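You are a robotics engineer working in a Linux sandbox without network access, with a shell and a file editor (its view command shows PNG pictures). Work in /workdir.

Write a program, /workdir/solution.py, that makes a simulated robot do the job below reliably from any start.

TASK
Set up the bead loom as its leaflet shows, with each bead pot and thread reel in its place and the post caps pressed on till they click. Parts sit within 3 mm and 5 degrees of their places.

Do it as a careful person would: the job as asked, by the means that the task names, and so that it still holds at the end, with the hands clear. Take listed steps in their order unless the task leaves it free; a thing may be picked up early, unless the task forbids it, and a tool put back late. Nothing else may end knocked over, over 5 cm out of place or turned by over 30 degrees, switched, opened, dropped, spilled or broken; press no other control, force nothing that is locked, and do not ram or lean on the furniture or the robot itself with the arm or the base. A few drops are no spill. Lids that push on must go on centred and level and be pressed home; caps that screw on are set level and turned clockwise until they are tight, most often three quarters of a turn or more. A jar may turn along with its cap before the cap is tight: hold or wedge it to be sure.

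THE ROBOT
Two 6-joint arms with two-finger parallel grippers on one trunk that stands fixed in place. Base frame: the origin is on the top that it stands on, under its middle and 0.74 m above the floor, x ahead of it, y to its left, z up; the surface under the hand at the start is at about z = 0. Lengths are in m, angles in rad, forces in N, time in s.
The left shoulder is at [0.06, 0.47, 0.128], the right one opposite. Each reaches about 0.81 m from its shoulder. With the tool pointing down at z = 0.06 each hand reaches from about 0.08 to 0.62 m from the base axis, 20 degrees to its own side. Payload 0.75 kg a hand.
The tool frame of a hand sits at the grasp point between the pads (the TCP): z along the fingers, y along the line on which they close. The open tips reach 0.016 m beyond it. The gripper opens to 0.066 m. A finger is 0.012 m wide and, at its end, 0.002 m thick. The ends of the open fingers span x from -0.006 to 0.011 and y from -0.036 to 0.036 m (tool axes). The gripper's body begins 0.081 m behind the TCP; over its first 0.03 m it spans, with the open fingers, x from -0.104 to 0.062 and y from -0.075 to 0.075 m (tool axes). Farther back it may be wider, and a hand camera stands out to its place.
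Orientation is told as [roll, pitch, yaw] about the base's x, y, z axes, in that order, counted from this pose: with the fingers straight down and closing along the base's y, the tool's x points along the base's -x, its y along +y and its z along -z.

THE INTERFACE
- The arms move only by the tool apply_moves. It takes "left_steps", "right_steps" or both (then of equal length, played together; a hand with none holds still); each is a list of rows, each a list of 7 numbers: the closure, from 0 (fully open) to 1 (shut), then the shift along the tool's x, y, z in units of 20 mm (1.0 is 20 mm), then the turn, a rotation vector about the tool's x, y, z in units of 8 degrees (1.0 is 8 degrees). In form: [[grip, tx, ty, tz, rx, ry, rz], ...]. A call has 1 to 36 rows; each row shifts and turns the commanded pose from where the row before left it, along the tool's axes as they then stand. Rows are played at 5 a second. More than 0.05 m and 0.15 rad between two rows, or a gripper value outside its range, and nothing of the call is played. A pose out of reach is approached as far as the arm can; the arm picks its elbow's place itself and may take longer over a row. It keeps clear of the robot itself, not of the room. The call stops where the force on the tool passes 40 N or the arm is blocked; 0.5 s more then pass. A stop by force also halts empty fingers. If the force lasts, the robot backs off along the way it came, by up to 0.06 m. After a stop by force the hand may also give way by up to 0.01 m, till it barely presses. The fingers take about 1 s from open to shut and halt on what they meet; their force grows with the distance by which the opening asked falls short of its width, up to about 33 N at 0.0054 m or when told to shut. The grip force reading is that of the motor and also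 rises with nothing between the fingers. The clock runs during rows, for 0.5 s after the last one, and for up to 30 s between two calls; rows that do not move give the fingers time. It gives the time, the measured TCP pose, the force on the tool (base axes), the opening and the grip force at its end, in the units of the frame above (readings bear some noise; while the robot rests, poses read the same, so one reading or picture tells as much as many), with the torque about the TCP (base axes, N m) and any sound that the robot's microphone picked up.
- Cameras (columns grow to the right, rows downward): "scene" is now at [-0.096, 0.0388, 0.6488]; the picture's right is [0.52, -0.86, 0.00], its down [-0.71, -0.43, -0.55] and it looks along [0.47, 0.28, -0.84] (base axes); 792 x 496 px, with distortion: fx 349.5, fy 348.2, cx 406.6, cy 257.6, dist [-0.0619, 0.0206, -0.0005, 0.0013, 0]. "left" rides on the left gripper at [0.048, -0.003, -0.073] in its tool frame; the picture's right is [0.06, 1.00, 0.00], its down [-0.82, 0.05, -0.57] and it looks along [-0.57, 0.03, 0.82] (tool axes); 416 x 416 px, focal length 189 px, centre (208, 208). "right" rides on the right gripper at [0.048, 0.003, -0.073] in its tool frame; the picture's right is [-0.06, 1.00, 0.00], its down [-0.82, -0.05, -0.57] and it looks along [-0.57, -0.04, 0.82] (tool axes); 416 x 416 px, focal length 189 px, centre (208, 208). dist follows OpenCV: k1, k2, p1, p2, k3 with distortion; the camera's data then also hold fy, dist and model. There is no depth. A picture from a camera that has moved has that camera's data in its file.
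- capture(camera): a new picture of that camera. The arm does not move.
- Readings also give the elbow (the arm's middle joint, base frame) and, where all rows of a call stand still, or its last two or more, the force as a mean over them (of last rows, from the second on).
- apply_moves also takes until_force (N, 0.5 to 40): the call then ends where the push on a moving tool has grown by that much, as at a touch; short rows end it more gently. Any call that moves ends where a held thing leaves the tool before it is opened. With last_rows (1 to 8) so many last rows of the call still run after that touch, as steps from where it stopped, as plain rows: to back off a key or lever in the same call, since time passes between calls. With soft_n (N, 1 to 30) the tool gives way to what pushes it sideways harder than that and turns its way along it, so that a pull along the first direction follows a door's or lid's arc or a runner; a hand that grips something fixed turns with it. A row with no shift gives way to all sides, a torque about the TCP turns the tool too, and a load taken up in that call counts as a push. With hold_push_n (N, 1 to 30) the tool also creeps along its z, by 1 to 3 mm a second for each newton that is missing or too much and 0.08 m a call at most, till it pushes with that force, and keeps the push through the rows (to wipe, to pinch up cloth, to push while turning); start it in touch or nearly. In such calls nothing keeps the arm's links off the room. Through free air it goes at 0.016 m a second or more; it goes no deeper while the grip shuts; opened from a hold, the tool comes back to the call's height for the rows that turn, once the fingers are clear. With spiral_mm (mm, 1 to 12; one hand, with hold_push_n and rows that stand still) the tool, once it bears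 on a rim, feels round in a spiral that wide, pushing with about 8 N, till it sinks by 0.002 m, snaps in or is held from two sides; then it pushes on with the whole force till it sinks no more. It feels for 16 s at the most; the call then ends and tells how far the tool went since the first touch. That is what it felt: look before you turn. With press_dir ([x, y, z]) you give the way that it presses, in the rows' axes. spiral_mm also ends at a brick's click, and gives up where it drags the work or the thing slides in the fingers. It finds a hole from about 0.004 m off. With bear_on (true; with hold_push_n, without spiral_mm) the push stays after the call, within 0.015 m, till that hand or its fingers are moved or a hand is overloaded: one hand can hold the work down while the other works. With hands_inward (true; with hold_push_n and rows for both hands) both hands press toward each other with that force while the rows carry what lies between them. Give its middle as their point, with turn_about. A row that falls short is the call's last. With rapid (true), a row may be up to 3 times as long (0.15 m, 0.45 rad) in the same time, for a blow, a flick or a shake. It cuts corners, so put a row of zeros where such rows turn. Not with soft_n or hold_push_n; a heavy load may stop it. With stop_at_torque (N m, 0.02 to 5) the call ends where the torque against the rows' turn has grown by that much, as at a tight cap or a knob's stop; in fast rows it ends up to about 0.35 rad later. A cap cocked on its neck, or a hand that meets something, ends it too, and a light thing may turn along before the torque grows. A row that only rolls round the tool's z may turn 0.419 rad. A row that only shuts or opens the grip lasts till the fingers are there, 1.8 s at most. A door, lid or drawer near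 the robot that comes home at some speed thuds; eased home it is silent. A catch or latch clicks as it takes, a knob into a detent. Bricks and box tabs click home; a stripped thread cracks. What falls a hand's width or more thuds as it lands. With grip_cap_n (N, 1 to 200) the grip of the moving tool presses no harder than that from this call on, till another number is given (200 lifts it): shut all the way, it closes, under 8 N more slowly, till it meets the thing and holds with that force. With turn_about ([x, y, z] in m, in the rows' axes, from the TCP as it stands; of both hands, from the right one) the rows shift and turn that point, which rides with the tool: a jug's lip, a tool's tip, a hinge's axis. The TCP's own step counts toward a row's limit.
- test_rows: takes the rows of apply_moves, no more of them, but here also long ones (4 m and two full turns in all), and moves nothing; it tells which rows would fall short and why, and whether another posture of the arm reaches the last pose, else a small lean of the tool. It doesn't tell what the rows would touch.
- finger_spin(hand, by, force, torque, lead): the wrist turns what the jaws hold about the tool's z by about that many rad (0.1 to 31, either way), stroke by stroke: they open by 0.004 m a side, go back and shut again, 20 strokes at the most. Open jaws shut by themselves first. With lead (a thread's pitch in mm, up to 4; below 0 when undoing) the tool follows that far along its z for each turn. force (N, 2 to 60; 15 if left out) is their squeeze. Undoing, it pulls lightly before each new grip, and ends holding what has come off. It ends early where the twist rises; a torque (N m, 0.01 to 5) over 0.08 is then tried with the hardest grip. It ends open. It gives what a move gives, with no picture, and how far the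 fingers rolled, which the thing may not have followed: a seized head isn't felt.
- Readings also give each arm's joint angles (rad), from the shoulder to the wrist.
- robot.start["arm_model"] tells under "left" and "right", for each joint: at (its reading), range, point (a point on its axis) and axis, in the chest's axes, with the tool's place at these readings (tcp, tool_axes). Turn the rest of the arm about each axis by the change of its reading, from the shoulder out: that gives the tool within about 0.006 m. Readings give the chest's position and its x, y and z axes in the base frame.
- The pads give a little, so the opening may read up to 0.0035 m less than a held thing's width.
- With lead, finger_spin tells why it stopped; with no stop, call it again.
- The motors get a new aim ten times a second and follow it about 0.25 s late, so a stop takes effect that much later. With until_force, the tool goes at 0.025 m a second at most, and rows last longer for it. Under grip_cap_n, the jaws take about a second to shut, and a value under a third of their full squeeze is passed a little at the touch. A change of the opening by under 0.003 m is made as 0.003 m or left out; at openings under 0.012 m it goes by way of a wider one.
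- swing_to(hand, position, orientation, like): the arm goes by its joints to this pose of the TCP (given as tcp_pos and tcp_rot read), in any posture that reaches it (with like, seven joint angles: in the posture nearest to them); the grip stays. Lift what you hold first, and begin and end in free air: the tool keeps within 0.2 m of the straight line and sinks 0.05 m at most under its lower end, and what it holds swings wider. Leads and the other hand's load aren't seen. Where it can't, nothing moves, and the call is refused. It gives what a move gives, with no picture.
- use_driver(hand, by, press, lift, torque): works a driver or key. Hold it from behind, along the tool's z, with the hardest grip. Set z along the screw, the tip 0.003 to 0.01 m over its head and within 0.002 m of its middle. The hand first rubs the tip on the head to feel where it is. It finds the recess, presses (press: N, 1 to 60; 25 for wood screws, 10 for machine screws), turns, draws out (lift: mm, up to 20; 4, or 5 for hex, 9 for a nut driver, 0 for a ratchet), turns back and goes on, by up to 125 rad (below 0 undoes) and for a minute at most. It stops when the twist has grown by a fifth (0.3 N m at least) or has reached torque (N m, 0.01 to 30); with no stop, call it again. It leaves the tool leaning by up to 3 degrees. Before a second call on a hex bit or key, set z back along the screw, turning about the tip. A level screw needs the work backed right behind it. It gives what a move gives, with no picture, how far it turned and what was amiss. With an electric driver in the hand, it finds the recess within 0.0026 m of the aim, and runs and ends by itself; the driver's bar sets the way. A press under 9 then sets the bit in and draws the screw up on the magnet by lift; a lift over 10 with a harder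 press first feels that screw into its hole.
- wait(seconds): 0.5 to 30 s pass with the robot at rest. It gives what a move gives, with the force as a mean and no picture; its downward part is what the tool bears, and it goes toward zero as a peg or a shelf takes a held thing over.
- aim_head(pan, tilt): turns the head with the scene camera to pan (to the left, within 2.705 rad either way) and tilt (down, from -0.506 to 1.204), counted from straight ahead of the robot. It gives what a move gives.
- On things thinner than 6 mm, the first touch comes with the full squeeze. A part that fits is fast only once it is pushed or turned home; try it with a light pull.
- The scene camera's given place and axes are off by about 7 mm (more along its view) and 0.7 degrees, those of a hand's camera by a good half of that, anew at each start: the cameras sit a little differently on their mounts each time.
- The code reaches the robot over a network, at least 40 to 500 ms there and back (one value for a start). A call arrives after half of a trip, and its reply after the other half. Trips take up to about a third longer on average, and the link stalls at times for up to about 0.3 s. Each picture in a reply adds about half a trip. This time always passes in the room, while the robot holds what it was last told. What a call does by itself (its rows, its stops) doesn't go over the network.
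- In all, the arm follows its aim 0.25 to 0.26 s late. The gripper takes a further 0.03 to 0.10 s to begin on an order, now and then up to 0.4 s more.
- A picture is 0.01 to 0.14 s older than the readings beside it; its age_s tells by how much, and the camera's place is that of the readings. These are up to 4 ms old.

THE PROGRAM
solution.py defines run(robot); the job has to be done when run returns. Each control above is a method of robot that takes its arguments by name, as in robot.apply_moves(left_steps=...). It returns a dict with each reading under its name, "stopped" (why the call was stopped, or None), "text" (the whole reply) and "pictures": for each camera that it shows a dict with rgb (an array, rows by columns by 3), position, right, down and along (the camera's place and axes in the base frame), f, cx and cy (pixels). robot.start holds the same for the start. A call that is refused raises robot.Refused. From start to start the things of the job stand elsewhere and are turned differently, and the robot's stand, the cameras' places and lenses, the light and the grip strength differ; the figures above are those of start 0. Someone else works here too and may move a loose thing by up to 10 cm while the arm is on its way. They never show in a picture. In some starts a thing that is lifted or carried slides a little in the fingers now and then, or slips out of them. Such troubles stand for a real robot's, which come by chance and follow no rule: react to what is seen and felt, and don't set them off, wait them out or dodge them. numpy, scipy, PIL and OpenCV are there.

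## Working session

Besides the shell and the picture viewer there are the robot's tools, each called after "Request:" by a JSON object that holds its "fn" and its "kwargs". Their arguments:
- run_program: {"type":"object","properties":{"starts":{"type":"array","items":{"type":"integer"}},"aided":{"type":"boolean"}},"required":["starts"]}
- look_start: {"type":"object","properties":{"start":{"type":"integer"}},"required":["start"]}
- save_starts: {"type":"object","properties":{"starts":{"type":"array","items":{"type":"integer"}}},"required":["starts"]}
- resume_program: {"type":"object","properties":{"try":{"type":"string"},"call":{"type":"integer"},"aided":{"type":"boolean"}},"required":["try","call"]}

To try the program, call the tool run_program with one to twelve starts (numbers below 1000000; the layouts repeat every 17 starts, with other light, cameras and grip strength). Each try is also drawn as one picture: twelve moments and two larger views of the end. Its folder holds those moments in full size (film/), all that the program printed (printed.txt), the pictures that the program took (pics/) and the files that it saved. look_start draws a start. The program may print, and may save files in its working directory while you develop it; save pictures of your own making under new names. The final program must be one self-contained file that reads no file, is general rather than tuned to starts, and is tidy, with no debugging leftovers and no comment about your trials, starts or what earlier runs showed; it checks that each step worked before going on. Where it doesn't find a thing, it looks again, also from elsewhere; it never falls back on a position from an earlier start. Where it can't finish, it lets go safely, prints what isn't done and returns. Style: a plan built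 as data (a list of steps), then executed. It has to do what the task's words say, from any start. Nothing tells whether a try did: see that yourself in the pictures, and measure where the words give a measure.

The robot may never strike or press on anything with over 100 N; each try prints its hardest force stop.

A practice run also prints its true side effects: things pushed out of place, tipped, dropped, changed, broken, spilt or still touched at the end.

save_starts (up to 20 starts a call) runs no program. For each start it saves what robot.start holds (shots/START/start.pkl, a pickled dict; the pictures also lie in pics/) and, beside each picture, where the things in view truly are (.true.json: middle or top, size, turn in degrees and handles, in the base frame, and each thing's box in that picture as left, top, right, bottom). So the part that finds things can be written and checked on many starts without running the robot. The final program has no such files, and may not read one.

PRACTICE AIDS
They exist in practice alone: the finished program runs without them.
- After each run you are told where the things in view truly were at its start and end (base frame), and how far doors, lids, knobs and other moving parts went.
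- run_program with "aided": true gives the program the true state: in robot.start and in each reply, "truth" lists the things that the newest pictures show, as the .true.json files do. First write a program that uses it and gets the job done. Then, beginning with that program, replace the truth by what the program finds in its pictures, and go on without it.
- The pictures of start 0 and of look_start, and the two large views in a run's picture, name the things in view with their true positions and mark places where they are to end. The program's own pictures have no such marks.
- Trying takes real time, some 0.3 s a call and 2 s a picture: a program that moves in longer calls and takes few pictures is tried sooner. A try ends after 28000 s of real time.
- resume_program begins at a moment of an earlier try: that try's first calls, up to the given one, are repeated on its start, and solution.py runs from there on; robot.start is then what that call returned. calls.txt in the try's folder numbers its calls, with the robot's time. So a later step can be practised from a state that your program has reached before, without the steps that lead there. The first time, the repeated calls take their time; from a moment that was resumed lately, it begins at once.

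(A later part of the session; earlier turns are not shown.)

```bash
cd /workdir; cat src/f_room.py src/g_bench.py
```

```text
# ---------------------------------------------------------------- what stands in the way

CARRY_HEIGHT = 0.125


@functools.lru_cache(maxsize=None)
def hand_points(opening_mm):
    """Points on the gripper in the tool frame, and the extra room that each should be given."""
    points = []
    for side, finger in zip(BOTH, fingers(opening_mm * MM)):
        corners = finger.corners.reshape(2, 4, 3)
        rim = np.concatenate([corners, (corners + np.roll(corners, 1, 1)) / 2], 1)
        points += [rim[0] * share + rim[1] * (1 - share) for share in np.linspace(0, 1, 8)]
        points.append(np.array([(x, side * (opening_mm / 2 + y), -55) for x in (-25, 0, 29) for y in (6, 22, 40)]) * MM)
    count = sum(map(len, points))
    points.append(np.array([(x, y, -81) for x in np.linspace(-104, 62, 11) for y in np.linspace(-75, 75, 11)]) * MM)
    points.append(np.array([(x, y, z) for x, z in ((35, -70), (66, -64), (75, -85)) for y in (-22, 0, 22)]) * MM)
    points.append(np.array([(x, y, z) for x in (-104, -20, 62) for y in (-75, 0, 75) for z in (-115, -150)]) * MM)
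    points = np.vstack(points)
    return points, np.where(np.arange(len(points)) < count, 0, 0.005)


@dataclass
class Block:
    """An obstacle: a box, or an upright cylinder where it is round."""
    pose: np.ndarray
    half: tuple
    round: bool = False

    @staticmethod
    def around(body):
        if body.kind is LEAFLET:
            slope = np.arctan2(*LEAFLET.half[[0, 2]])
            return [Block(body.pose @ frame(about_y(slope)) @ upright(0.02, 0), (0.02, LEAFLET.half[1], length(LEAFLET.half[[0, 2]])))]
        if body.kind is LOOM or body.kind.name == "roller":
            return [Block(body.pose @ frame(None, solid.middle), np.ptp(solid.corners, axis=0) / 2, bool(solid.hollows))
                    for solid in body.solids]
        return [Block(body.pose, body.kind.half, body.kind.round)]


class Obstacles:
    def __init__(self, blocks):
        self.poses = np.array([block.pose for block in blocks])
        self.halves = np.array([block.half for block in blocks])
        self.round = np.array([block.round for block in blocks])

    def gaps(self, points, extra=0.0):
        """For each obstacle nearby, its distance from the nearest of the points; below zero where they are inside."""
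        middle = points.mean(0)
        near = (np.linalg.norm(self.poses[:, :3, 3] - middle, axis=1) - np.linalg.norm(self.halves, axis=1)
                < np.linalg.norm(points - middle, axis=1).max() + 0.05)
        local = (points - self.poses[near, None, :3, 3]) @ self.poses[near, :3, :3]
        beyond, circular = np.abs(local) - self.halves[near, None], self.round[near]
        beyond[circular, :, 0] = np.linalg.norm(local[circular, :, :2], axis=2) - self.halves[near][circular, :1]
        beyond[circular, :, 1] = -1
        distance = np.linalg.norm(np.maximum(beyond, 0), axis=2) + np.minimum(beyond.max(2), 0)
        return np.r_[(distance - extra).min(1), 0.05]

    def widest_opening(self, tool, width):
        """How far the fingers can open round a part and stay as clear of other things as of the part."""
        def room(opening):
            points, extra = hand_points(round(opening / MM))
            return min(self.gaps(carry(tool, points[extra == 0])).min(), (opening - width) / 2)
        return max(np.arange(WIDEST, width + 0.007, -0.003), key=room)

    def crowding(self, tool, opening):
        """A cost that grows as the hand comes close to things, and steeply where it would touch them."""
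        points, extra = hand_points(round(min(opening, WIDEST) / MM))
        points = carry(tool, points)
        if (points[:, 2] - 1.5 * extra).min() < 0.0015:
            return np.inf
        gaps = self.gaps(points, extra)
        return float(2 * (np.maximum(1 - gaps / 0.014, 0) ** 2).sum() + 10 * (gaps < 0.001).sum())


def fixed_blocks(arms):
    """The far sides of the work area, the head's pole and the arms' stands."""
    back, side = WORK_AREA[1]
    blocks = [Block(upright(back + 0.1, 0, 0.3), (0.1, 1, 0.3)), Block(upright(0.3, side + 0.1, 0.3), (1, 0.1, 0.3)),
              Block(upright(0, 0, 0.01), (0.05, 0.05, 0.01), True), Block(frame(about_y(-0.2)), (0.027, 0.027, 0.5), True)]
    for arm in arms:
        x, y, _ = arm.chain.shoulder
        blocks += [Block(upright(x, y, 0.01), (0.103, 0.103, 0.01), True), Block(upright(x, y, 0.09), (0.075, 0.075, 0.09), True)]
    return blocks


def mask_robot(view, arms):
    """Hides the robot's own links in a view from the head."""
    eye = view.pose[:3, 3]
    links = [((0, 0, 0), (0, 0, 0), 0.052), ((0, 0, 0), (-0.09, 0, 0.45), 0.028)]
    for arm in arms:
        shoulder, elbow, wrist, tool = arm.chain.joints(arm.chain.angles(arm.reading))
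        foot, palm = shoulder * [1, 1, 0], tool[:3, 3] - 0.1 * tool[:3, 2]
        links += [(foot, foot, 0.105), (foot, shoulder, 0.07), (shoulder, elbow, 0.045), (elbow, wrist, 0.05),
                  (wrist, palm, 0.05), (palm, palm, 0.11), (palm, tool[:3, 3], 0.05)]
    for start, end, radius in links:
        for middle in np.linspace(start, end, 12):
            if (middle - eye) @ view.pose[:3, 2] > radius + 0.05:
                rim = np.c_[disc(2 * radius, sides=16), np.zeros(16)]
                rim = np.vstack([rim, rim[:, [0, 2, 1]], rim[:, [2, 0, 1]]]) if middle[2] > 0 else rim
                cv2.fillConvexPoly(view.hidden, cv2.convexHull(np.int32(view.project(middle + rim))), 1)


def unknown_blocks(finder, known):
    """Columns for whatever a view shows on the table besides the known things."""
    view, (low, high) = finder.view, WORK_AREA
    explained = view.hidden.copy()
    for solid, body in ((solid, body) for body in known for solid in body.solids):
        cv2.fillConvexPoly(explained, cv2.convexHull(np.int32(view.project(carry(body.pose, solid.corners)))), 1)
    strange = (finder.paint_map("table") < 0.25) & (cv2.dilate(explained, np.ones((11, 11), np.uint8)) == 0)
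    strange = cv2.dilate(cv2.morphologyEx(np.uint8(strange), cv2.MORPH_OPEN, np.ones((2, 2), np.uint8)), np.ones((3, 3), np.uint8))
    spots, levels = np.mgrid[0:high[0] - 0.05:0.005, low[1]:high[1] - 0.04:0.005].reshape(2, -1).T, np.arange(0, 0.11, 0.005)
    columns = view.project(np.c_[spots, np.zeros(len(spots))][:, None] + np.outer(levels, UP)).astype(np.float32)
    heights = np.concatenate([np.cumprod(cv2.remap(strange, rows, None, cv2.INTER_NEAREST), 1).sum(1) * 0.005
                              for rows in np.array_split(columns, 4)])
    tallest = {}
    for spot, height in zip(spots[heights > 0.012], heights[heights > 0.012]):
        key = tuple(np.round(spot / 0.015))
        tallest[key] = max(tallest.get(key, 0), height)
    return [Block(upright(x * 0.015, y * 0.015, height / 2), (0.006, 0.006, height / 2)) for (x, y), height in tallest.items()]


# ---------------------------------------------------------------- choosing grips

GRIP_POINT = np.array([0.0025, 0, 0.009])       # where the fingertips bear, in the tool frame
# For each shape: the height of the gripped spot over the part's middle, and the part's axes that the fingers may close along.
GRIPS = {"pot": (0.007, "y"), "reel": (0.002, "y"), "comb": (0.007, "x"), "post": (0.005, "yx"), "roller": (-0.0008, "x"),
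         "cap": (0.0025, "yx")}
CLOSING = {"y": np.eye(3), "x": about_z(np.pi / 2), "z": turn([np.pi / 2, 0, 0])}
LEANS = np.radians([0, 12, -12, 24, -24, 36, -36])


@dataclass
class Grip:
    kind: Kind
    axis: str
    lean: float         # about the closing axis

    @property
    def width(self):
        return self.kind.size["xyz".index(self.axis)] * MM

    def tool(self, roll=0.0):
        """The tool's pose in the part's frame."""
        rotation = CLOSING[self.axis] @ turn([roll, 0, 0]) @ about_y(self.lean) @ TOOL_DOWN
        return frame(rotation, GRIPS[self.kind.shape][0] * UP - rotation @ GRIP_POINT)


@dataclass
class Hold:
    """One way to have a part in the hand at some pose."""
    cost: float
    arm: Arm = None
    grip: Grip = None
    part: np.ndarray = None         # the part's pose, turned into the one of its like poses that the grip refers to
    roll: float = 0.0

    @property
    def tool(self):
        return self.part @ self.grip.tool(self.roll)


def like_poses(kind, pose):
    """The poses in which the part fills the same space the same way up."""
    if kind.shape == "roller":
        level = upright(*pose[:3, 3], np.arctan2(-pose[0, 1], pose[1, 1]))
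        return [level @ frame(about_z(yaw) @ about_y(roll)) for yaw in (0, np.pi) for roll in np.linspace(-0.6, 0.6, 7)]
    return [pose @ frame(about_z(yaw)) for yaw in np.arange(0, 2 * np.pi - 0.01, np.pi / 10 if kind.round else kind.period)]


def lift_of(kind, pose):
    """The way up from a part's pose to where it is carried."""
    return max(CARRY_HEIGHT - pose[2, 3] + np.abs(pose[2, :3]) @ kind.half, 0.04) * UP


def backed(tool, height=CARRY_HEIGHT + 0.016):
    """The tool's pose drawn back along the fingers till it is at the height."""
    return shifted(tool, tool[:3, 2] * max(height - tool[2, 3], 0) / tool[2, 2])


def best_hold(arm, grip, poses, obstacles, rolls=(0.0,), failed=()):
    """The cheapest way for the arm to have the grip on a part at one of the poses; it shuns tool poses that have failed."""
    holds = []
    for roll in rolls:
        local = grip.tool(roll)
        for pose in poses:
            tool = pose @ local
            margin = arm.margin(tool)
            if margin > 0 and tool[2, 2] < -0.4 and (grip.kind.shape == "roller" or abs(tool[2, 1]) < abs(roll) + 0.17):
                margin = min(margin, arm.margin(shifted(tool, lift_of(grip.kind, pose))), arm.margin(backed(tool)))
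                cost = (1.2 * max(1 - margin / 0.25, 0) ** 2 + 0.08 * abs(arm.chain.angles(tool)[5])
                        + 2 * np.arccos(min(-tool[2, 2], 1)) ** 2 + (2 + 10 * abs(roll)) * (roll != 0)
                        + sum(2.0 for other in failed if length(difference(tool, other) * [15, 15, 15, 1, 1, 1]) < 0.4))
                if margin > 0:
                    holds.append(Hold(cost, arm, grip, pose, roll))
    best = Hold(np.inf)
    for hold in sorted(holds, key=lambda hold: hold.cost):
        if hold.cost < best.cost:
            hold.cost += obstacles.crowding(hold.tool, grip.width + 0.013)
            best = min(best, hold, key=lambda hold: hold.cost)
    return best


# ---------------------------------------------------------------- the table as a whole

HEAD_VIEWS = [(0.25, 1.1), (-0.3, 1.15), (0.7, 1.1)]       # pan and tilt


@dataclass(eq=False)
class Step:
    """Puts a part in its place: its middle, in mm from the middle of the board's top. It goes in by `depth` mm."""
    part: str
    place: tuple
    depth: float
    clicks: bool = False

    @property
    def kind(self):
        return KINDS[self.part]

    def __str__(self):
        return f"{self.part} at {self.place[0]}, {self.place[1]} mm"


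def overlap(body, other, gap=0.0):
    """Whether two things' footprints come closer than the gap."""
    outlines = [cv2.convexHull(np.float32(np.vstack([carry(thing.pose, solid.corners) for solid in thing.solids])[:, :2] / MM))[:, 0]
                for thing in (body, other)]
    if length(body.at[:2] - other.at[:2]) > length(body.kind.half) + length(other.kind.half) + gap:
        return False
    sides = np.vstack([np.roll(outline, 1, 0) - outline for outline in outlines])
    mine, theirs = (outline @ unit(sides[:, ::-1] * [1, -1]).T for outline in outlines)
    return np.maximum(mine.min(0) - theirs.max(0), theirs.min(0) - mine.max(0)).max() * MM < gap


class Bench:
    """What is known of the loom, the parts on it, the loose parts and the other things on the table."""

    def __init__(self, robot, plan):
        self.robot, self.plan, self.calibration = robot, plan, Calibration()
        self.arms = [Arm(robot, side, self.calibration) for side in SIDES]
        self.done, self.loose, self.leaflets, self.clutter, self.doubted = [], [], [], [], []
        self.head, self.loom_found = None, False

    def goal(self, step):
        return self.calibration.loom_pose() @ frame(None, (step.place + BOARD_TOP * UP) * MM)

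    def assembly(self):
        return [Body(LOOM, self.calibration.loom_pose())] + [Body(step.kind, self.goal(step)) for step in self.done]

    def things(self, without=None):
        loom = self.assembly() if self.loom_found else []
        return loom + self.leaflets + [part for part in self.loose if part is not without]

    def obstacles(self, without=None):
        return Obstacles(fixed_blocks(self.arms) + self.clutter + [block for thing in self.things(without) for block in Block.around(thing)])

    def is_free(self, body, without=None, gap=-0.004):
        return not any(overlap(body, thing, gap) for thing in self.things(without))

    def learn_loom(self, view, camera, others=()):
        """Fits the loom and the parts on it to a view; `camera` tells the view's pose under the calibration."""
        calibration, spread = self.calibration, self.calibration.spread.copy()
        for slack in (0, 0.003, 0.008):
            calibration.loosen("loom", [slack, slack, 5 * slack])
            if calibration.learn(view, self.assembly(), [*self.loose, *others], lambda: (camera(), calibration.loom_pose()), 0.5):
                view.pose = camera()
                return True
        calibration.spread = spread
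        return False

    # ------------------------------------------------------------ from the head

    def head_view(self, aim):
        if aim != self.head:
            self.robot.aim_head(pan=aim[0], tilt=aim[1])
            self.head = aim
        view = View(self.robot.capture(camera="scene")["pictures"]["scene"])

        def camera():
            return view.told_pose @ nudged(np.eye(4), self.calibration["scene"])
        view.pose = camera()
        mask_robot(view, self.arms)
        self.loom_found = self.loom_found and self.learn_loom(view, camera)
        if not self.loom_found:
            loom = Finder(view).find_loom()
            if loom.support > 0.4:
                self.calibration.fade("loom", 0)
                self.calibration["loom"][:] = *loom.at[:2], yaw_of(loom.pose)
                self.loom_found = self.learn_loom(view, camera)
        return view

    def trust_in(self, sighting):
        doubts = sum(doubt.kind is sighting.kind and length(doubt.at - sighting.at) < 0.015 for doubt in self.doubted)
        return sighting.merit * 0.8 ** doubts

    def survey(self, in_hand=None):
        """Finds the loom, the leaflets and the loose parts afresh, turning the head while any are missing."""
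        wanted, self.loose, finders = [step.kind for step in self.plan if step not in self.done], [], []
        if in_hand:
            wanted.remove(in_hand)
        for aim in HEAD_VIEWS:
            view = self.head_view(aim)
            if not self.loom_found:
                continue
            finders.append(Finder(view, self.assembly()))
            for leaflet in [] if self.leaflets else finders[-1].find(LEAFLET, 5, yaws=[-0.15, 0, 0.15]):
                if leaflet.support > 0.2 and self.is_free(leaflet):
                    self.leaflets.append(leaflet)
            sightings = [sighting for kind in dict.fromkeys(wanted) for sighting in finders[-1].find(kind, 2 * wanted.count(kind) + 3)]
            for sighting in sorted(sightings, key=self.trust_in, reverse=True):
                if self.trust_in(sighting) > 0.4 and sighting.kind in wanted and self.is_free(sighting):
                    wanted.remove(sighting.kind)
                    self.loose.append(sighting)
            self.clutter = unknown_blocks(finders[0], self.things())
            log_survey(self, view, wanted)  #D
            if not wanted:
                break
        if not self.loom_found:
            raise Setback("the loom is not in sight")

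    # ------------------------------------------------------------ from a hand

    def spot(self, arm, part, shift):
        """Looks from the hand for a loose part that should be within about `shift` of where it was last seen."""
        view, tool = arm.look()
        if Outline(view, self.assembly()[:1], self.things()[1:]).strength.sum() > 120 and not self.learn_loom(view, lambda: tool() @ arm.mount):
            log_view("loom", view, self.assembly(), self.loose, "not seen while spotting")  #D
            raise Setback("the loom is not where it was")
        kind, finder = part.kind, Finder(view, [thing for thing in self.things(part) if thing.kind is not LEAFLET])
        swing = 0 if kind.round else min(1.5 * shift / length(kind.half), 0.8)
        guesses = [spun(part.pose, angle) for angle in ((0, np.pi / 2) if kind.shape in ("post", "cap") else (0,))]
        found = [finder.settle(finder.confirm(kind, pose, shift, swing)) for pose in guesses]
        if max(sighting.merit for sighting in found) < 0.5:
            found += [finder.settle(other) for other in finder.find(kind, 4, near=part.at, within=0.13) if self.is_free(other, part)]
        best = max(found, key=lambda sighting: sighting.merit)
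        log_view("spot", view, [best], finder.known, "merit %.2f support %.2f moved %s" % (best.merit, best.support, mm(difference(best.pose, part.pose))))  #D
        if best.merit < 0.33 or best.support < 0.5:
            self.doubted.append(part)
            raise Setback(f"the {kind.name} is not where it was")
        part.pose = best.pose

    def fit_load(self, view, tool, load):
        """Finds how the load sits in the fingers, which it may have slid in. Tells whether it was seen."""
        camera, pivot, pose, others = view.pose, frame(None, GRIP_POINT), load.pose, self.things()

        def fit_from(start, spread):
            def in_hand(values):
                return pivot @ nudged(np.eye(4), start + values) @ inverse(pivot) @ pose
            fit = locate(view, [Body(load.kind, tool)], others, lambda values: (camera, [tool @ in_hand(values)]), spread, 0.15)
            slide = length((start + fit.values) * [100, 0, 100, 0, 8, 0])
            return fit.support[0] - 0.06 * np.sqrt(slide), in_hand(fit.values)
        fits = [fit_from(np.zeros(6), [0.001, 0.0004, 0.0012, 0.006, 0.012, 0.006])]
        for drop, twist in itertools.product((-0.004, 0.001, 0.006), (-0.12, 0, 0.12)) if fits[0][0] < 0.8 else ():
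            fits.append(fit_from(np.array([0, 0, drop, 0, twist, 0]), [0.002, 0.0004, 0.002, 0.01, 0.04, 0.01]))
        score, best = max(fits, key=lambda fit: fit[0])
        log("held first %.2f best %.2f change %s" % (fits[0][0], score, mm(difference(best, pose))))  #D
        if score > 0.3:
            load.pose = best
        return score > 0.3

    def sits_right(self, view, step):
        """Whether a view shows the step's part in its place."""
        camera, goal, others = view.pose, self.goal(step), self.things()
        part = others.pop(1 + self.done.index(step))
        fit = locate(view, [part], others, lambda values: (camera, [nudged(goal, values)]), [0.002, 0.002, 0.002, 0.03, 0.03, 0.03], 0.15)
        log_view("check", view, [part], others, "support %.2f seen %d off %s" % (fit.support[0], fit.seen[0], mm(fit.values)))  #D
        return fit.support[0] > 0.4 and length(fit.values[:3]) < 0.003 and length(fit.values[3:]) < np.radians(5)
```

```bash
cd /workdir; cat src/h_moves.py src/i_job.py dev/hooks.py
```

```text
# ---------------------------------------------------------------- choosing moves

PICK_ROLLS = (0.0, 0.25, -0.25)
RELAY_COST = 2.5


@dataclass(eq=False)
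class Load(Body):
    """A part in the hand; its pose is in the tool frame."""
    grip: Grip = None


@dataclass
class Move:
    """A part taken up and put down with one grip."""
    part: Body
    pick: Hold
    put: Hold
    rest: float = 0.0       # the cost of what is left to do where it doesn't end in the part's place

    @property
    def cost(self):
        return self.pick.cost + self.put.cost + self.rest


def cheapest(options):
    return min(options, key=lambda option: option.cost)


class Planner:
    """Chooses the hand, the grip and, where one grip won't do, a stop on the table."""

    def __init__(self, bench):
        self.bench, self.failed = bench, []

    def hold(self, arm, grip, pose, obstacles, rolls=(0.0,)):
        return best_hold(arm, grip, like_poses(grip.kind, pose), obstacles, rolls, [hold.tool for hold in self.failed if hold.arm is arm])

    def free_spots(self, part):
        """Spots on the table where the part could stand, the roomiest first."""
        obstacles = self.bench.obstacles(part)
        spots = np.mgrid[0.14:0.46:0.025, -0.2:0.5:0.025].reshape(2, -1).T
        room = np.array([obstacles.gaps(np.array([[x, y, 0.005], [x, y, 0.03]])).min() for x, y in spots])
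        return [spots[number] for number in np.argsort(-room) if room[number] > part.kind.half[:2].min() + 0.016]

    def relay(self, best, part, picks, puts):
        """A move cheaper than `best`, if there is one, that stands the part where another grip or the other hand takes it on."""
        kind, obstacles = part.kind, self.bench.obstacles(part)
        picks, puts = (sorted((hold for hold in holds if hold.arm), key=lambda hold: hold.cost)[:4] for holds in (picks, puts))
        if not picks or not puts or best.cost < RELAY_COST + picks[0].cost + puts[0].cost + 1:
            return best
        for (x, y), yaw in itertools.product(self.free_spots(part), [0] if kind.round else np.arange(6) * np.pi / 6):
            pose = kind.standing(x, y, yaw)
            rest = RELAY_COST + min(put.cost + self.hold(put.arm, put.grip, pose, obstacles).cost for put in puts)
            if rest + picks[0].cost < best.cost and self.bench.is_free(Body(kind, pose), part, 0.016):
                best = cheapest([best, *(Move(part, pick, self.hold(pick.arm, pick.grip, pose, obstacles), rest) for pick in picks)])
            if best.cost < RELAY_COST + picks[0].cost + puts[0].cost + 1:
                break
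        return best

    def move(self, step, arm=None, load=None):
        """The move that brings the load, or one of the loose parts, to the step's place or nearer to it, with the least risk."""
        bench, kind, options = self.bench, step.kind, []
        ways = [(hand, Grip(kind, axis, lean)) for hand in bench.arms for axis in GRIPS[kind.shape][1] for lean in LEANS]
        for part in [load] if load else [part for part in bench.loose if part.kind is kind]:
            obstacles = bench.obstacles(part)
            picks = [Hold(0, arm, load.grip)] if load else [self.hold(*way, part.pose, obstacles, PICK_ROLLS) for way in ways]
            puts = [self.hold(*way, bench.goal(step), obstacles) for way in ways]
            direct = [Move(part, pick, self.hold(arm, load.grip, bench.goal(step), obstacles) if load else put) for pick, put in zip(picks, puts)]
            options.append((cheapest(direct), picks, puts))
        if not options:
            raise Setback(f"no {step.part} is in sight")
        best = cheapest(move for move, _, _ in options)
        for move, picks, puts in options:
            best = self.relay(best, move.part, picks, puts)
        if not np.isfinite(best.cost):
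            raise Setback(f"no way was found to bring the {step.part} to its place")
        return best


def path_through(chain, stations):
    """Tool poses a row apart that lead by the joints from station to station, and never lower than the straight way."""
    poses = []
    for start, end in zip(stations, stations[1:]):
        first, last = chain.angles(start), chain.angles(end)
        count = int(np.ceil(max(length(end[:3, 3] - start[:3, 3]) / 0.035, length(last - first) / 0.125, 1)))
        for share in np.arange(1, count + 1) / count:
            pose = chain.pose(first + share * (last - first))
            poses.append(shifted(pose, max(start[2, 3] + share * (end[2, 3] - start[2, 3]) - pose[2, 3], 0) * UP))
    return poses


def clear_path(arm, goal, obstacles, load=None):
    """A path to the goal that keeps the hand and its load (a body in the tool frame) clear of things."""
    chain, start = arm.chain, arm.target
    points = hand_points(round(arm.width / MM))[0]
    if load:
        points = np.vstack([points, *(carry(load.pose, solid.corners) for solid in load.solids)])

    def clearance(poses):
        return min(obstacles.gaps(carry(pose, points)).min() for pose in poses)

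    def drawn_in(pose, share):
        angles = chain.angles(pose)
        return chain.pose(angles + share * (np.r_[angles[0], -0.2, 1.7, 0, 1.6, angles[5]] - angles))
    enough, best = min(0.025, 0.9 * clearance([start, goal])), (-np.inf, None)
    for share in (0, 0.3, 0.6, 1):
        path = path_through(chain, [start, drawn_in(start, share), drawn_in(goal, share), goal] if share else [start, goal])
        best = max(best, (clearance(path), path), key=lambda option: option[0])
        if best[0] >= enough:
            break
    return best[1]


# ---------------------------------------------------------------- the job

CORNERS = [(a * 145, b * 46) for a in BOTH for b in BOTH]
PLAN = [
    Step("red pot", (-56, -26, 14), 6),
    Step("white pot", (0, -26, 14), 6),
    Step("blue pot", (56, -26, 14), 6),
    Step("black reel", (-35, 36, 19), 26.7),
    Step("yellow reel", (35, 36, 19), 26.7),
    *[Step("comb", (side * 102, 0, 30), 11.7) for side in BOTH],
    *[Step("post", (x, y, 32), 12.2) for x, y in CORNERS],
    *[Step("roller", (side * 145, 0, 40.7), 26.7) for side in BOTH],
    *[Step("cap", (x, y, 62), 10, clicks=True) for x, y in CORNERS],
]
MOST_ACTIONS, MOST_SETBACKS = 20, 6       # for one step


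class Job:
    def __init__(self, robot, plan):
        self.bench = Bench(robot, plan)
        self.planner = Planner(self.bench)
        self.active, self.load = None, None

    # ------------------------------------------------------------ getting about

    def travel(self, arm, goal):
        if self.active not in (None, arm):
            self.park(self.active)
        self.active = arm
        arm.anchor()
        arm.follow(*((pose, 0.045) for pose in clear_path(arm, goal, self.bench.obstacles(), self.load)))

    def park(self, arm):
        self.travel(arm, frame(TOOL_DOWN, (0.27, arm.chain.shoulder[1], 0.27)))
        self.active = arm if self.load else None

    def withdraw(self):
        """Takes the working hand up and out of the way from wherever it has got to."""
        arm = self.active
        if arm:
            if self.load and arm.width < self.load.grip.width / 2:
                self.load = None
            if not self.load and arm.closure == 1:
                arm.grip(arm.width + 0.012)
            pose = arm.pose
            arm.follow((shifted(pose, lift_of(self.load.kind, pose @ self.load.pose)) if self.load else backed(pose), 0.015), may_stop=True)
            self.park(arm)

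    def survey(self):
        self.withdraw()
        self.bench.survey(self.load and self.load.kind)

    def calibrate(self, arm):
        """Looks at the loom from postures that differ as much as the arm's reach allows."""
        bench, chain, obstacles = self.bench, arm.chain, self.bench.obstacles()
        poses = []
        for x, yaw, lean, height in itertools.product((-0.11, 0, 0.11), np.arange(-3, 3.1, 0.5), (-0.6, -0.3, 0, 0.3), (0.15, 0.2)):
            rotation, spot = about_z(yaw) @ about_y(lean) @ TOOL_DOWN, carry(bench.calibration.loom_pose(), (x, 0, 0))
            sight = rotation @ unit(np.array([-0.35, 0, 1]))
            pose = frame(rotation, spot + sight * (height - spot[2]) / sight[2])
            if arm.margin(pose) > 0.12 and abs(chain.angles(pose)[5]) < 1.8 and obstacles.crowding(pose, WIDEST) == 0:
                poses.append(pose)
        angles, taken, good = np.reshape([chain.angles(pose) for pose in poses], (-1, 6)) * [2, 2, 2, 1, 1, 0.5], [], 0
        while good < 3 and len(taken) < min(5, len(poses)):
            apart = np.linalg.norm(angles[:, None] - (angles[taken] if taken else angles.mean(0)), axis=2).min(1)
            taken.append(apart.argmax() if taken else apart.argmin())
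            self.travel(arm, poses[taken[-1]])
            good += self.look_at_loom(arm) is not None
        if poses and not good:
            raise Setback(f"the {arm.side} hand does not see the loom")

    def prepare(self):
        for arm in self.bench.arms:
            self.park(arm)
        self.survey()
        for arm in self.bench.arms:
            self.calibrate(arm)
        self.survey()

    def look_at_loom(self, arm):
        """Brings the loom's pose and the load's up to date. Gives the view, if the loom is in it."""
        view, tool = arm.look()
        seen = self.bench.learn_loom(view, lambda: tool() @ arm.mount, [Body(self.load.kind, tool() @ self.load.pose)] if self.load else [])
        if self.load:
            self.bench.fit_load(view, tool(), self.load)
        log_view("loom", view, ([Body(self.load.kind, tool() @ self.load.pose)] if self.load else []) + self.bench.assembly(), [], "seen %s" % seen)  #D
        return view if seen else None

    # ------------------------------------------------------------ handling a part

    def check_load(self, arm):
        if arm.width < self.load.grip.width / 2:
            raise Setback(f"the {self.load.kind.name} has slipped out of the fingers")

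    def pick(self, part, hold):
        """Takes the part up, unless it turns out to lie so differently that the move has to be planned anew."""
        bench, arm, kind = self.bench, hold.arm, part.kind
        arm.set_opening(WIDEST)
        self.travel(arm, backed(hold.tool))
        for shift in (0.014, 0.005):
            bench.spot(arm, part, shift)
            planned, obstacles = hold, bench.obstacles(part)
            poses = [pose for pose in like_poses(kind, part.pose) if length(difference(pose, planned.part)[3:]) < 0.35]
            hold = best_hold(arm, planned.grip, poses, obstacles, (planned.roll,))
            if hold.cost > planned.cost + 2 or length(hold.part[:3, 3] - planned.part[:3, 3]) > 0.025:
                return arm.follow((backed(arm.target), 0.03))
            near = backed(hold.tool, part.at[2] + np.abs(part.pose[2, :3]) @ kind.half + 0.035)
            if arm.target[2, 3] > near[2, 3] + 0.015:
                arm.follow((backed(hold.tool, near[2, 3] + 0.025), 0.025))
                arm.set_opening(obstacles.widest_opening(hold.tool, hold.grip.width))
                arm.follow((near, 0.008))
        arm.creep(*(backed(hold.tool, hold.tool[2, 3] + height) for height in (0.016, 0.006, 0)))
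        offset = carry(inverse(arm.pose), part.at) - carry(inverse(hold.tool), part.at)
        arm.grip(0)
        log("gripped width %.1f off %s" % (arm.width / MM, mm(difference(arm.pose, hold.tool))))  #D
        grip = min((Grip(kind, axis, hold.grip.lean) for axis in GRIPS[kind.shape][1]), key=lambda grip: abs(grip.width - 0.0007 - arm.width))
        if not -0.0045 < arm.width - grip.width < 0.003:
            raise Setback(f"the fingers have not closed on the {kind.name} as they should")
        self.load = Load(kind, shifted(inverse(grip.tool()), offset * [1, 0, 1]), grip)
        bench.loose.remove(part)
        arm.follow((shifted(hold.tool, lift_of(kind, hold.part)), 0.02))
        self.check_load(arm)

    def let_go(self, arm):
        arm.grip(self.bench.obstacles().widest_opening(arm.pose, self.load.grip.width))
        self.load, pose = None, arm.pose
        arm.follow((backed(pose, pose[2, 3] + 0.05), 0.015), (backed(pose), 0.03))

    def stand_on_table(self, hold):
        arm, load = hold.arm, self.load
        self.travel(arm, shifted(hold.tool, lift_of(load.kind, hold.part)))
        self.check_load(arm)
        view, tool = arm.look()
        self.bench.fit_load(view, tool(), load)
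        tool = hold.part @ inverse(load.pose)
        arm.follow((shifted(tool, 0.035 * UP), 0.015))
        arm.creep(shifted(tool, 0.02 * UP), shifted(tool, 0.01 * UP))
        arm.touch(-0.02 * UP, 6)
        log("stood", mm(difference(arm.pose, tool)))  #D
        self.bench.loose.append(Body(load.kind, load.kind.standing(*(arm.pose @ load.pose)[:2, 3], yaw_of(hold.part))))
        self.let_go(arm)

    def insert(self, hold, step):
        bench, arm, load, depth = self.bench, hold.arm, self.load, step.depth * MM
        like = inverse(bench.goal(step)) @ hold.part

        def tool(height):
            return shifted(bench.goal(step) @ like @ inverse(load.pose), height * UP)

        def error():
            return difference(arm.pose @ load.pose, bench.goal(step) @ like)

        def look():
            self.check_load(arm)
            if not self.look_at_loom(arm):
                raise Setback("the loom is not where it was")
        self.travel(arm, tool(lift_of(step.kind, hold.part)[2]))
        look()
        for _ in range(3):
            arm.anchor()
            arm.follow((tool(depth + 0.035), 0.015))
            arm.creep(tool(depth + 0.019), tool(depth + 0.009))
            look()
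            arm.creep(tool(depth + 0.005), tool(depth + 0.0015))
            log("at entry", mm(error()))  #D
            arm.follow((nudged(tool(depth - 0.006), arm.bias), 0.002))
            log("entered", mm(error()), arm.force)  #D
            bench.calibration.loosen("loom", [0.0007, 0.0007, 0.004])
            if error()[2] > depth - 0.003:
                arm.press(8, -UP, spiral_mm=3)
                log("spiral", mm(error()), arm.force, [v for k, v in arm.reply.items() if "went" in k])  #D
                bench.calibration.loosen("loom", [0.002, 0.002, 0.01])
            if error()[2] < depth - 0.003:
                break
            arm.follow((shifted(arm.pose, 0.03 * UP), 0.01))
        else:
            raise Setback(f"the {step.part} does not go in")
        if step.clicks:
            arm.press(25, -UP, rows=10)
            log("pressed", mm(error()), arm.force, [(k, v) for k, v in arm.reply.items() if not k.startswith(("left", "right", "chest", "text"))])  #D
        elif arm.aim_known:
            arm.follow((nudged(tool(-0.002), arm.bias), 0.003))
        if not arm.aim_known:
            arm.touch(-(max(error()[2], 0) + 0.008) * UP, 6)
        log("home", mm(error()), arm.force, arm.sounds)  #D
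        if error()[2] > 0.003 and not step.clicks:
            raise Setback(f"the {step.part} does not go home")
        self.let_go(arm)
        bench.done.append(step)
        view = self.look_at_loom(arm)
        if view:
            bench.sits_right(view, step)

    # ------------------------------------------------------------ steps

    def carry_out(self, step):
        setbacks, stale = 0, False
        for _ in range(MOST_ACTIONS):
            hold = None
            try:
                if stale:
                    self.survey()
                    stale = False
                move = self.planner.move(step, self.active, self.load)
                log_move(step, move, self.load)  #D
                hold = move.put if self.load else move.pick
                if not self.load:
                    self.pick(move.part, hold)
                elif move.rest:
                    self.stand_on_table(hold)
                else:
                    return self.insert(hold, step)
            except Setback as setback:
                print(f"{step}: {setback}")
                log("SETBACK", setback)  #D
                setbacks, stale = setbacks + 1, True
                self.planner.failed += [hold] if hold else []
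                if setbacks == MOST_SETBACKS:
                    break
        raise Setback(f"the {step.part} did not get to its place")


def run(robot):
    robot = Logged(robot)  #D
    job = Job(robot, PLAN)
    watch(job)  #D
    for arm in job.bench.arms:
        arm.learn_mount(robot.start["pictures"][arm.side])
    job.prepare()
    for step in PLAN:
        job.carry_out(step)
    job.withdraw()
# development logging; exec'd at the top of the dev build
import os, pickle, time as _time
_LOG={'file':None,'n':0,'robot':None,'job':None,'calls':[], 'truth':None}
def mm(v):
    v=np.asarray(v,float); return '['+' '.join('%.1f'%(x*1000) for x in v[:3])+(' | '+' '.join('%.1f'%np.degrees(x) for x in v[3:]) if len(v)>3 else '')+']'
def log(*a):
    if _LOG['robot'] is None: return
    if _LOG['file'] is None: _LOG['file']=open('log.txt','w')
    r=_LOG['robot']; print('%4d c%d'%(r.clock,r.count),*a,file=_LOG['file'],flush=True)
class Logged:
    def __init__(s,robot):
        s._r=robot; s.start=robot.start; s.Refused=robot.Refused; s.clock=0; s.count=0; _LOG['robot']=s; s.dump=open('calls.pkl','wb')
        pickle.dump({k:v for k,v in robot.start.items() if k!='pictures'},s.dump)
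    def __getattr__(s,name):
        def call(**k):
            s.count+=1
            r=getattr(s._r,name)(**k); s.clock=r.get('clock',s.clock)
            if name=='capture': _LOG['truth']=r.get('truth')
            job=_LOG['job']
            pickle.dump((name,k,{a:b for a,b in r.items() if a not in('pictures',)},[a.aim.copy() for a in job.bench.arms] if job else None),s.dump); s.dump.flush()
            if r.get('stopped') or any('sound' in a or 'reach' in a for a in r): log('!!',name,r.get('stopped'),{a:b for a,b in r.items() if 'sound' in a or 'reach' in a})
            return r
        return call
def watch(job): _LOG['job']=job
def _overlay(view,bodies,others,zoom):
    im=view.rgb.copy(); edge=cv2.morphologyEx(view.hidden,cv2.MORPH_GRADIENT,np.ones((2,2),np.uint8))>0; im[edge]=(0,0,255)
    im=cv2.resize(im,None,fx=zoom,fy=zoom,interpolation=cv2.INTER_CUBIC)
    o=Outline(view,bodies,others,3.0)
    if len(o.points):
        px=o.pixels(view.pose,[b.pose for b in bodies]); off,q=o.match(px,2)
        for p,f,k in zip(px,off,q):
            cv2.circle(im,tuple(np.rint(((p+0.5)*zoom-0.5)*4).astype(int).tolist()),3,(0,255,0) if k>0.3 and abs(f)<1 else (255,0,255),-1,cv2.LINE_AA,2)
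    return im
def _truth_error(b):
    T=[t for t in _LOG['truth'] or [] if b.kind.shape in t['name'] and ('cap' in t['name'])==(b.kind.shape=='cap')]
    if not T: return ''
    t=min(T,key=lambda t:length(np.array(t['centre'])[:2]-b.at[:2])); d=b.at-np.array(t['centre'])
    if b.kind is LOOM: d[2]=0
    return '%s err %s %.1f'%(b.kind.name,mm(d),0 if b.kind.round else np.degrees(wrapped(yaw_of(b.pose)-np.radians(t['yaw']),np.pi)))
def _save(tag,view,bodies,others,im):
    os.makedirs('v',exist_ok=True); _LOG['n']+=1; name='%03d_%s'%(_LOG['n'],tag)
    cv2.imwrite('v/%s.jpg'%name,im[:,:,::-1],[cv2.IMWRITE_JPEG_QUALITY,85])
    job=_LOG['job']
    pickle.dump(dict(png=cv2.imencode('.png',view.rgb)[1],hidden=cv2.imencode('.png',view.hidden)[1],pose=view.pose,told=view.told_pose,focal=view.focal,centre=view.centre,dist=view.dist,
        bodies=[(b.kind.name,b.pose) for b in bodies],others=[(b.kind.name,b.pose) for b in others],truth=_LOG['truth'],state=job.bench.calibration.state.copy(),
        tool=job.active.pose if job.active else None,width=job.active.width if job.active else None),open('v/%s.pkl'%name,'wb'))
    return name
def log_view(tag,view,bodies,others,text):
    if _LOG['robot'] is None: return
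    name=_save(tag,view,bodies,others,_overlay(view,bodies,others,1.5))
    log(name,text,'; '.join(_truth_error(b) for b in bodies[:1]+[b for b in bodies[1:2] if b.kind is LOOM]))
def log_survey(bench,view,wanted):
    if _LOG['robot'] is None: return
    im=_overlay(view,bench.things(),[],1.5)
    for k in bench.clutter: cv2.line(im,*[tuple(np.int32(1.5*view.project(k.pose[:3,3]+a*k.half[2]*UP)).tolist()) for a in BOTH],(255,255,0))
    log(_save('survey',view,bench.things(),[],im),'missing',[k.name for k in wanted],'leaflets',len(bench.leaflets),'merits',' '.join('%s:%.2f'%(p.kind.shape,getattr(p,'merit',0)) for p in bench.loose[-4:]),'cpu %.0f'%_time.process_time())
    if _LOG['truth']: log('   ','; '.join(_truth_error(b) for b in bench.things()[:1]+bench.loose[:3]))
def log_move(step,m,load=None):
    if load: log('-- put','RELAY at %s'%mm(m.put.part[:3,3]) if m.rest else 'final','cost %.1f'%m.put.cost)
    else: log('==',step,'RELAY to %s'%mm(m.put.part[:3,3]) if m.rest else 'final',m.pick.arm.side,'from',mm(m.part.at),'axis',m.pick.grip.axis,'lean %.0f roll %.2f cost %.1f %.1f %.1f'%(np.degrees(m.pick.grip.lean),m.pick.roll,m.pick.cost,m.put.cost,m.rest),'cpu %.0f'%_time.process_time())
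```

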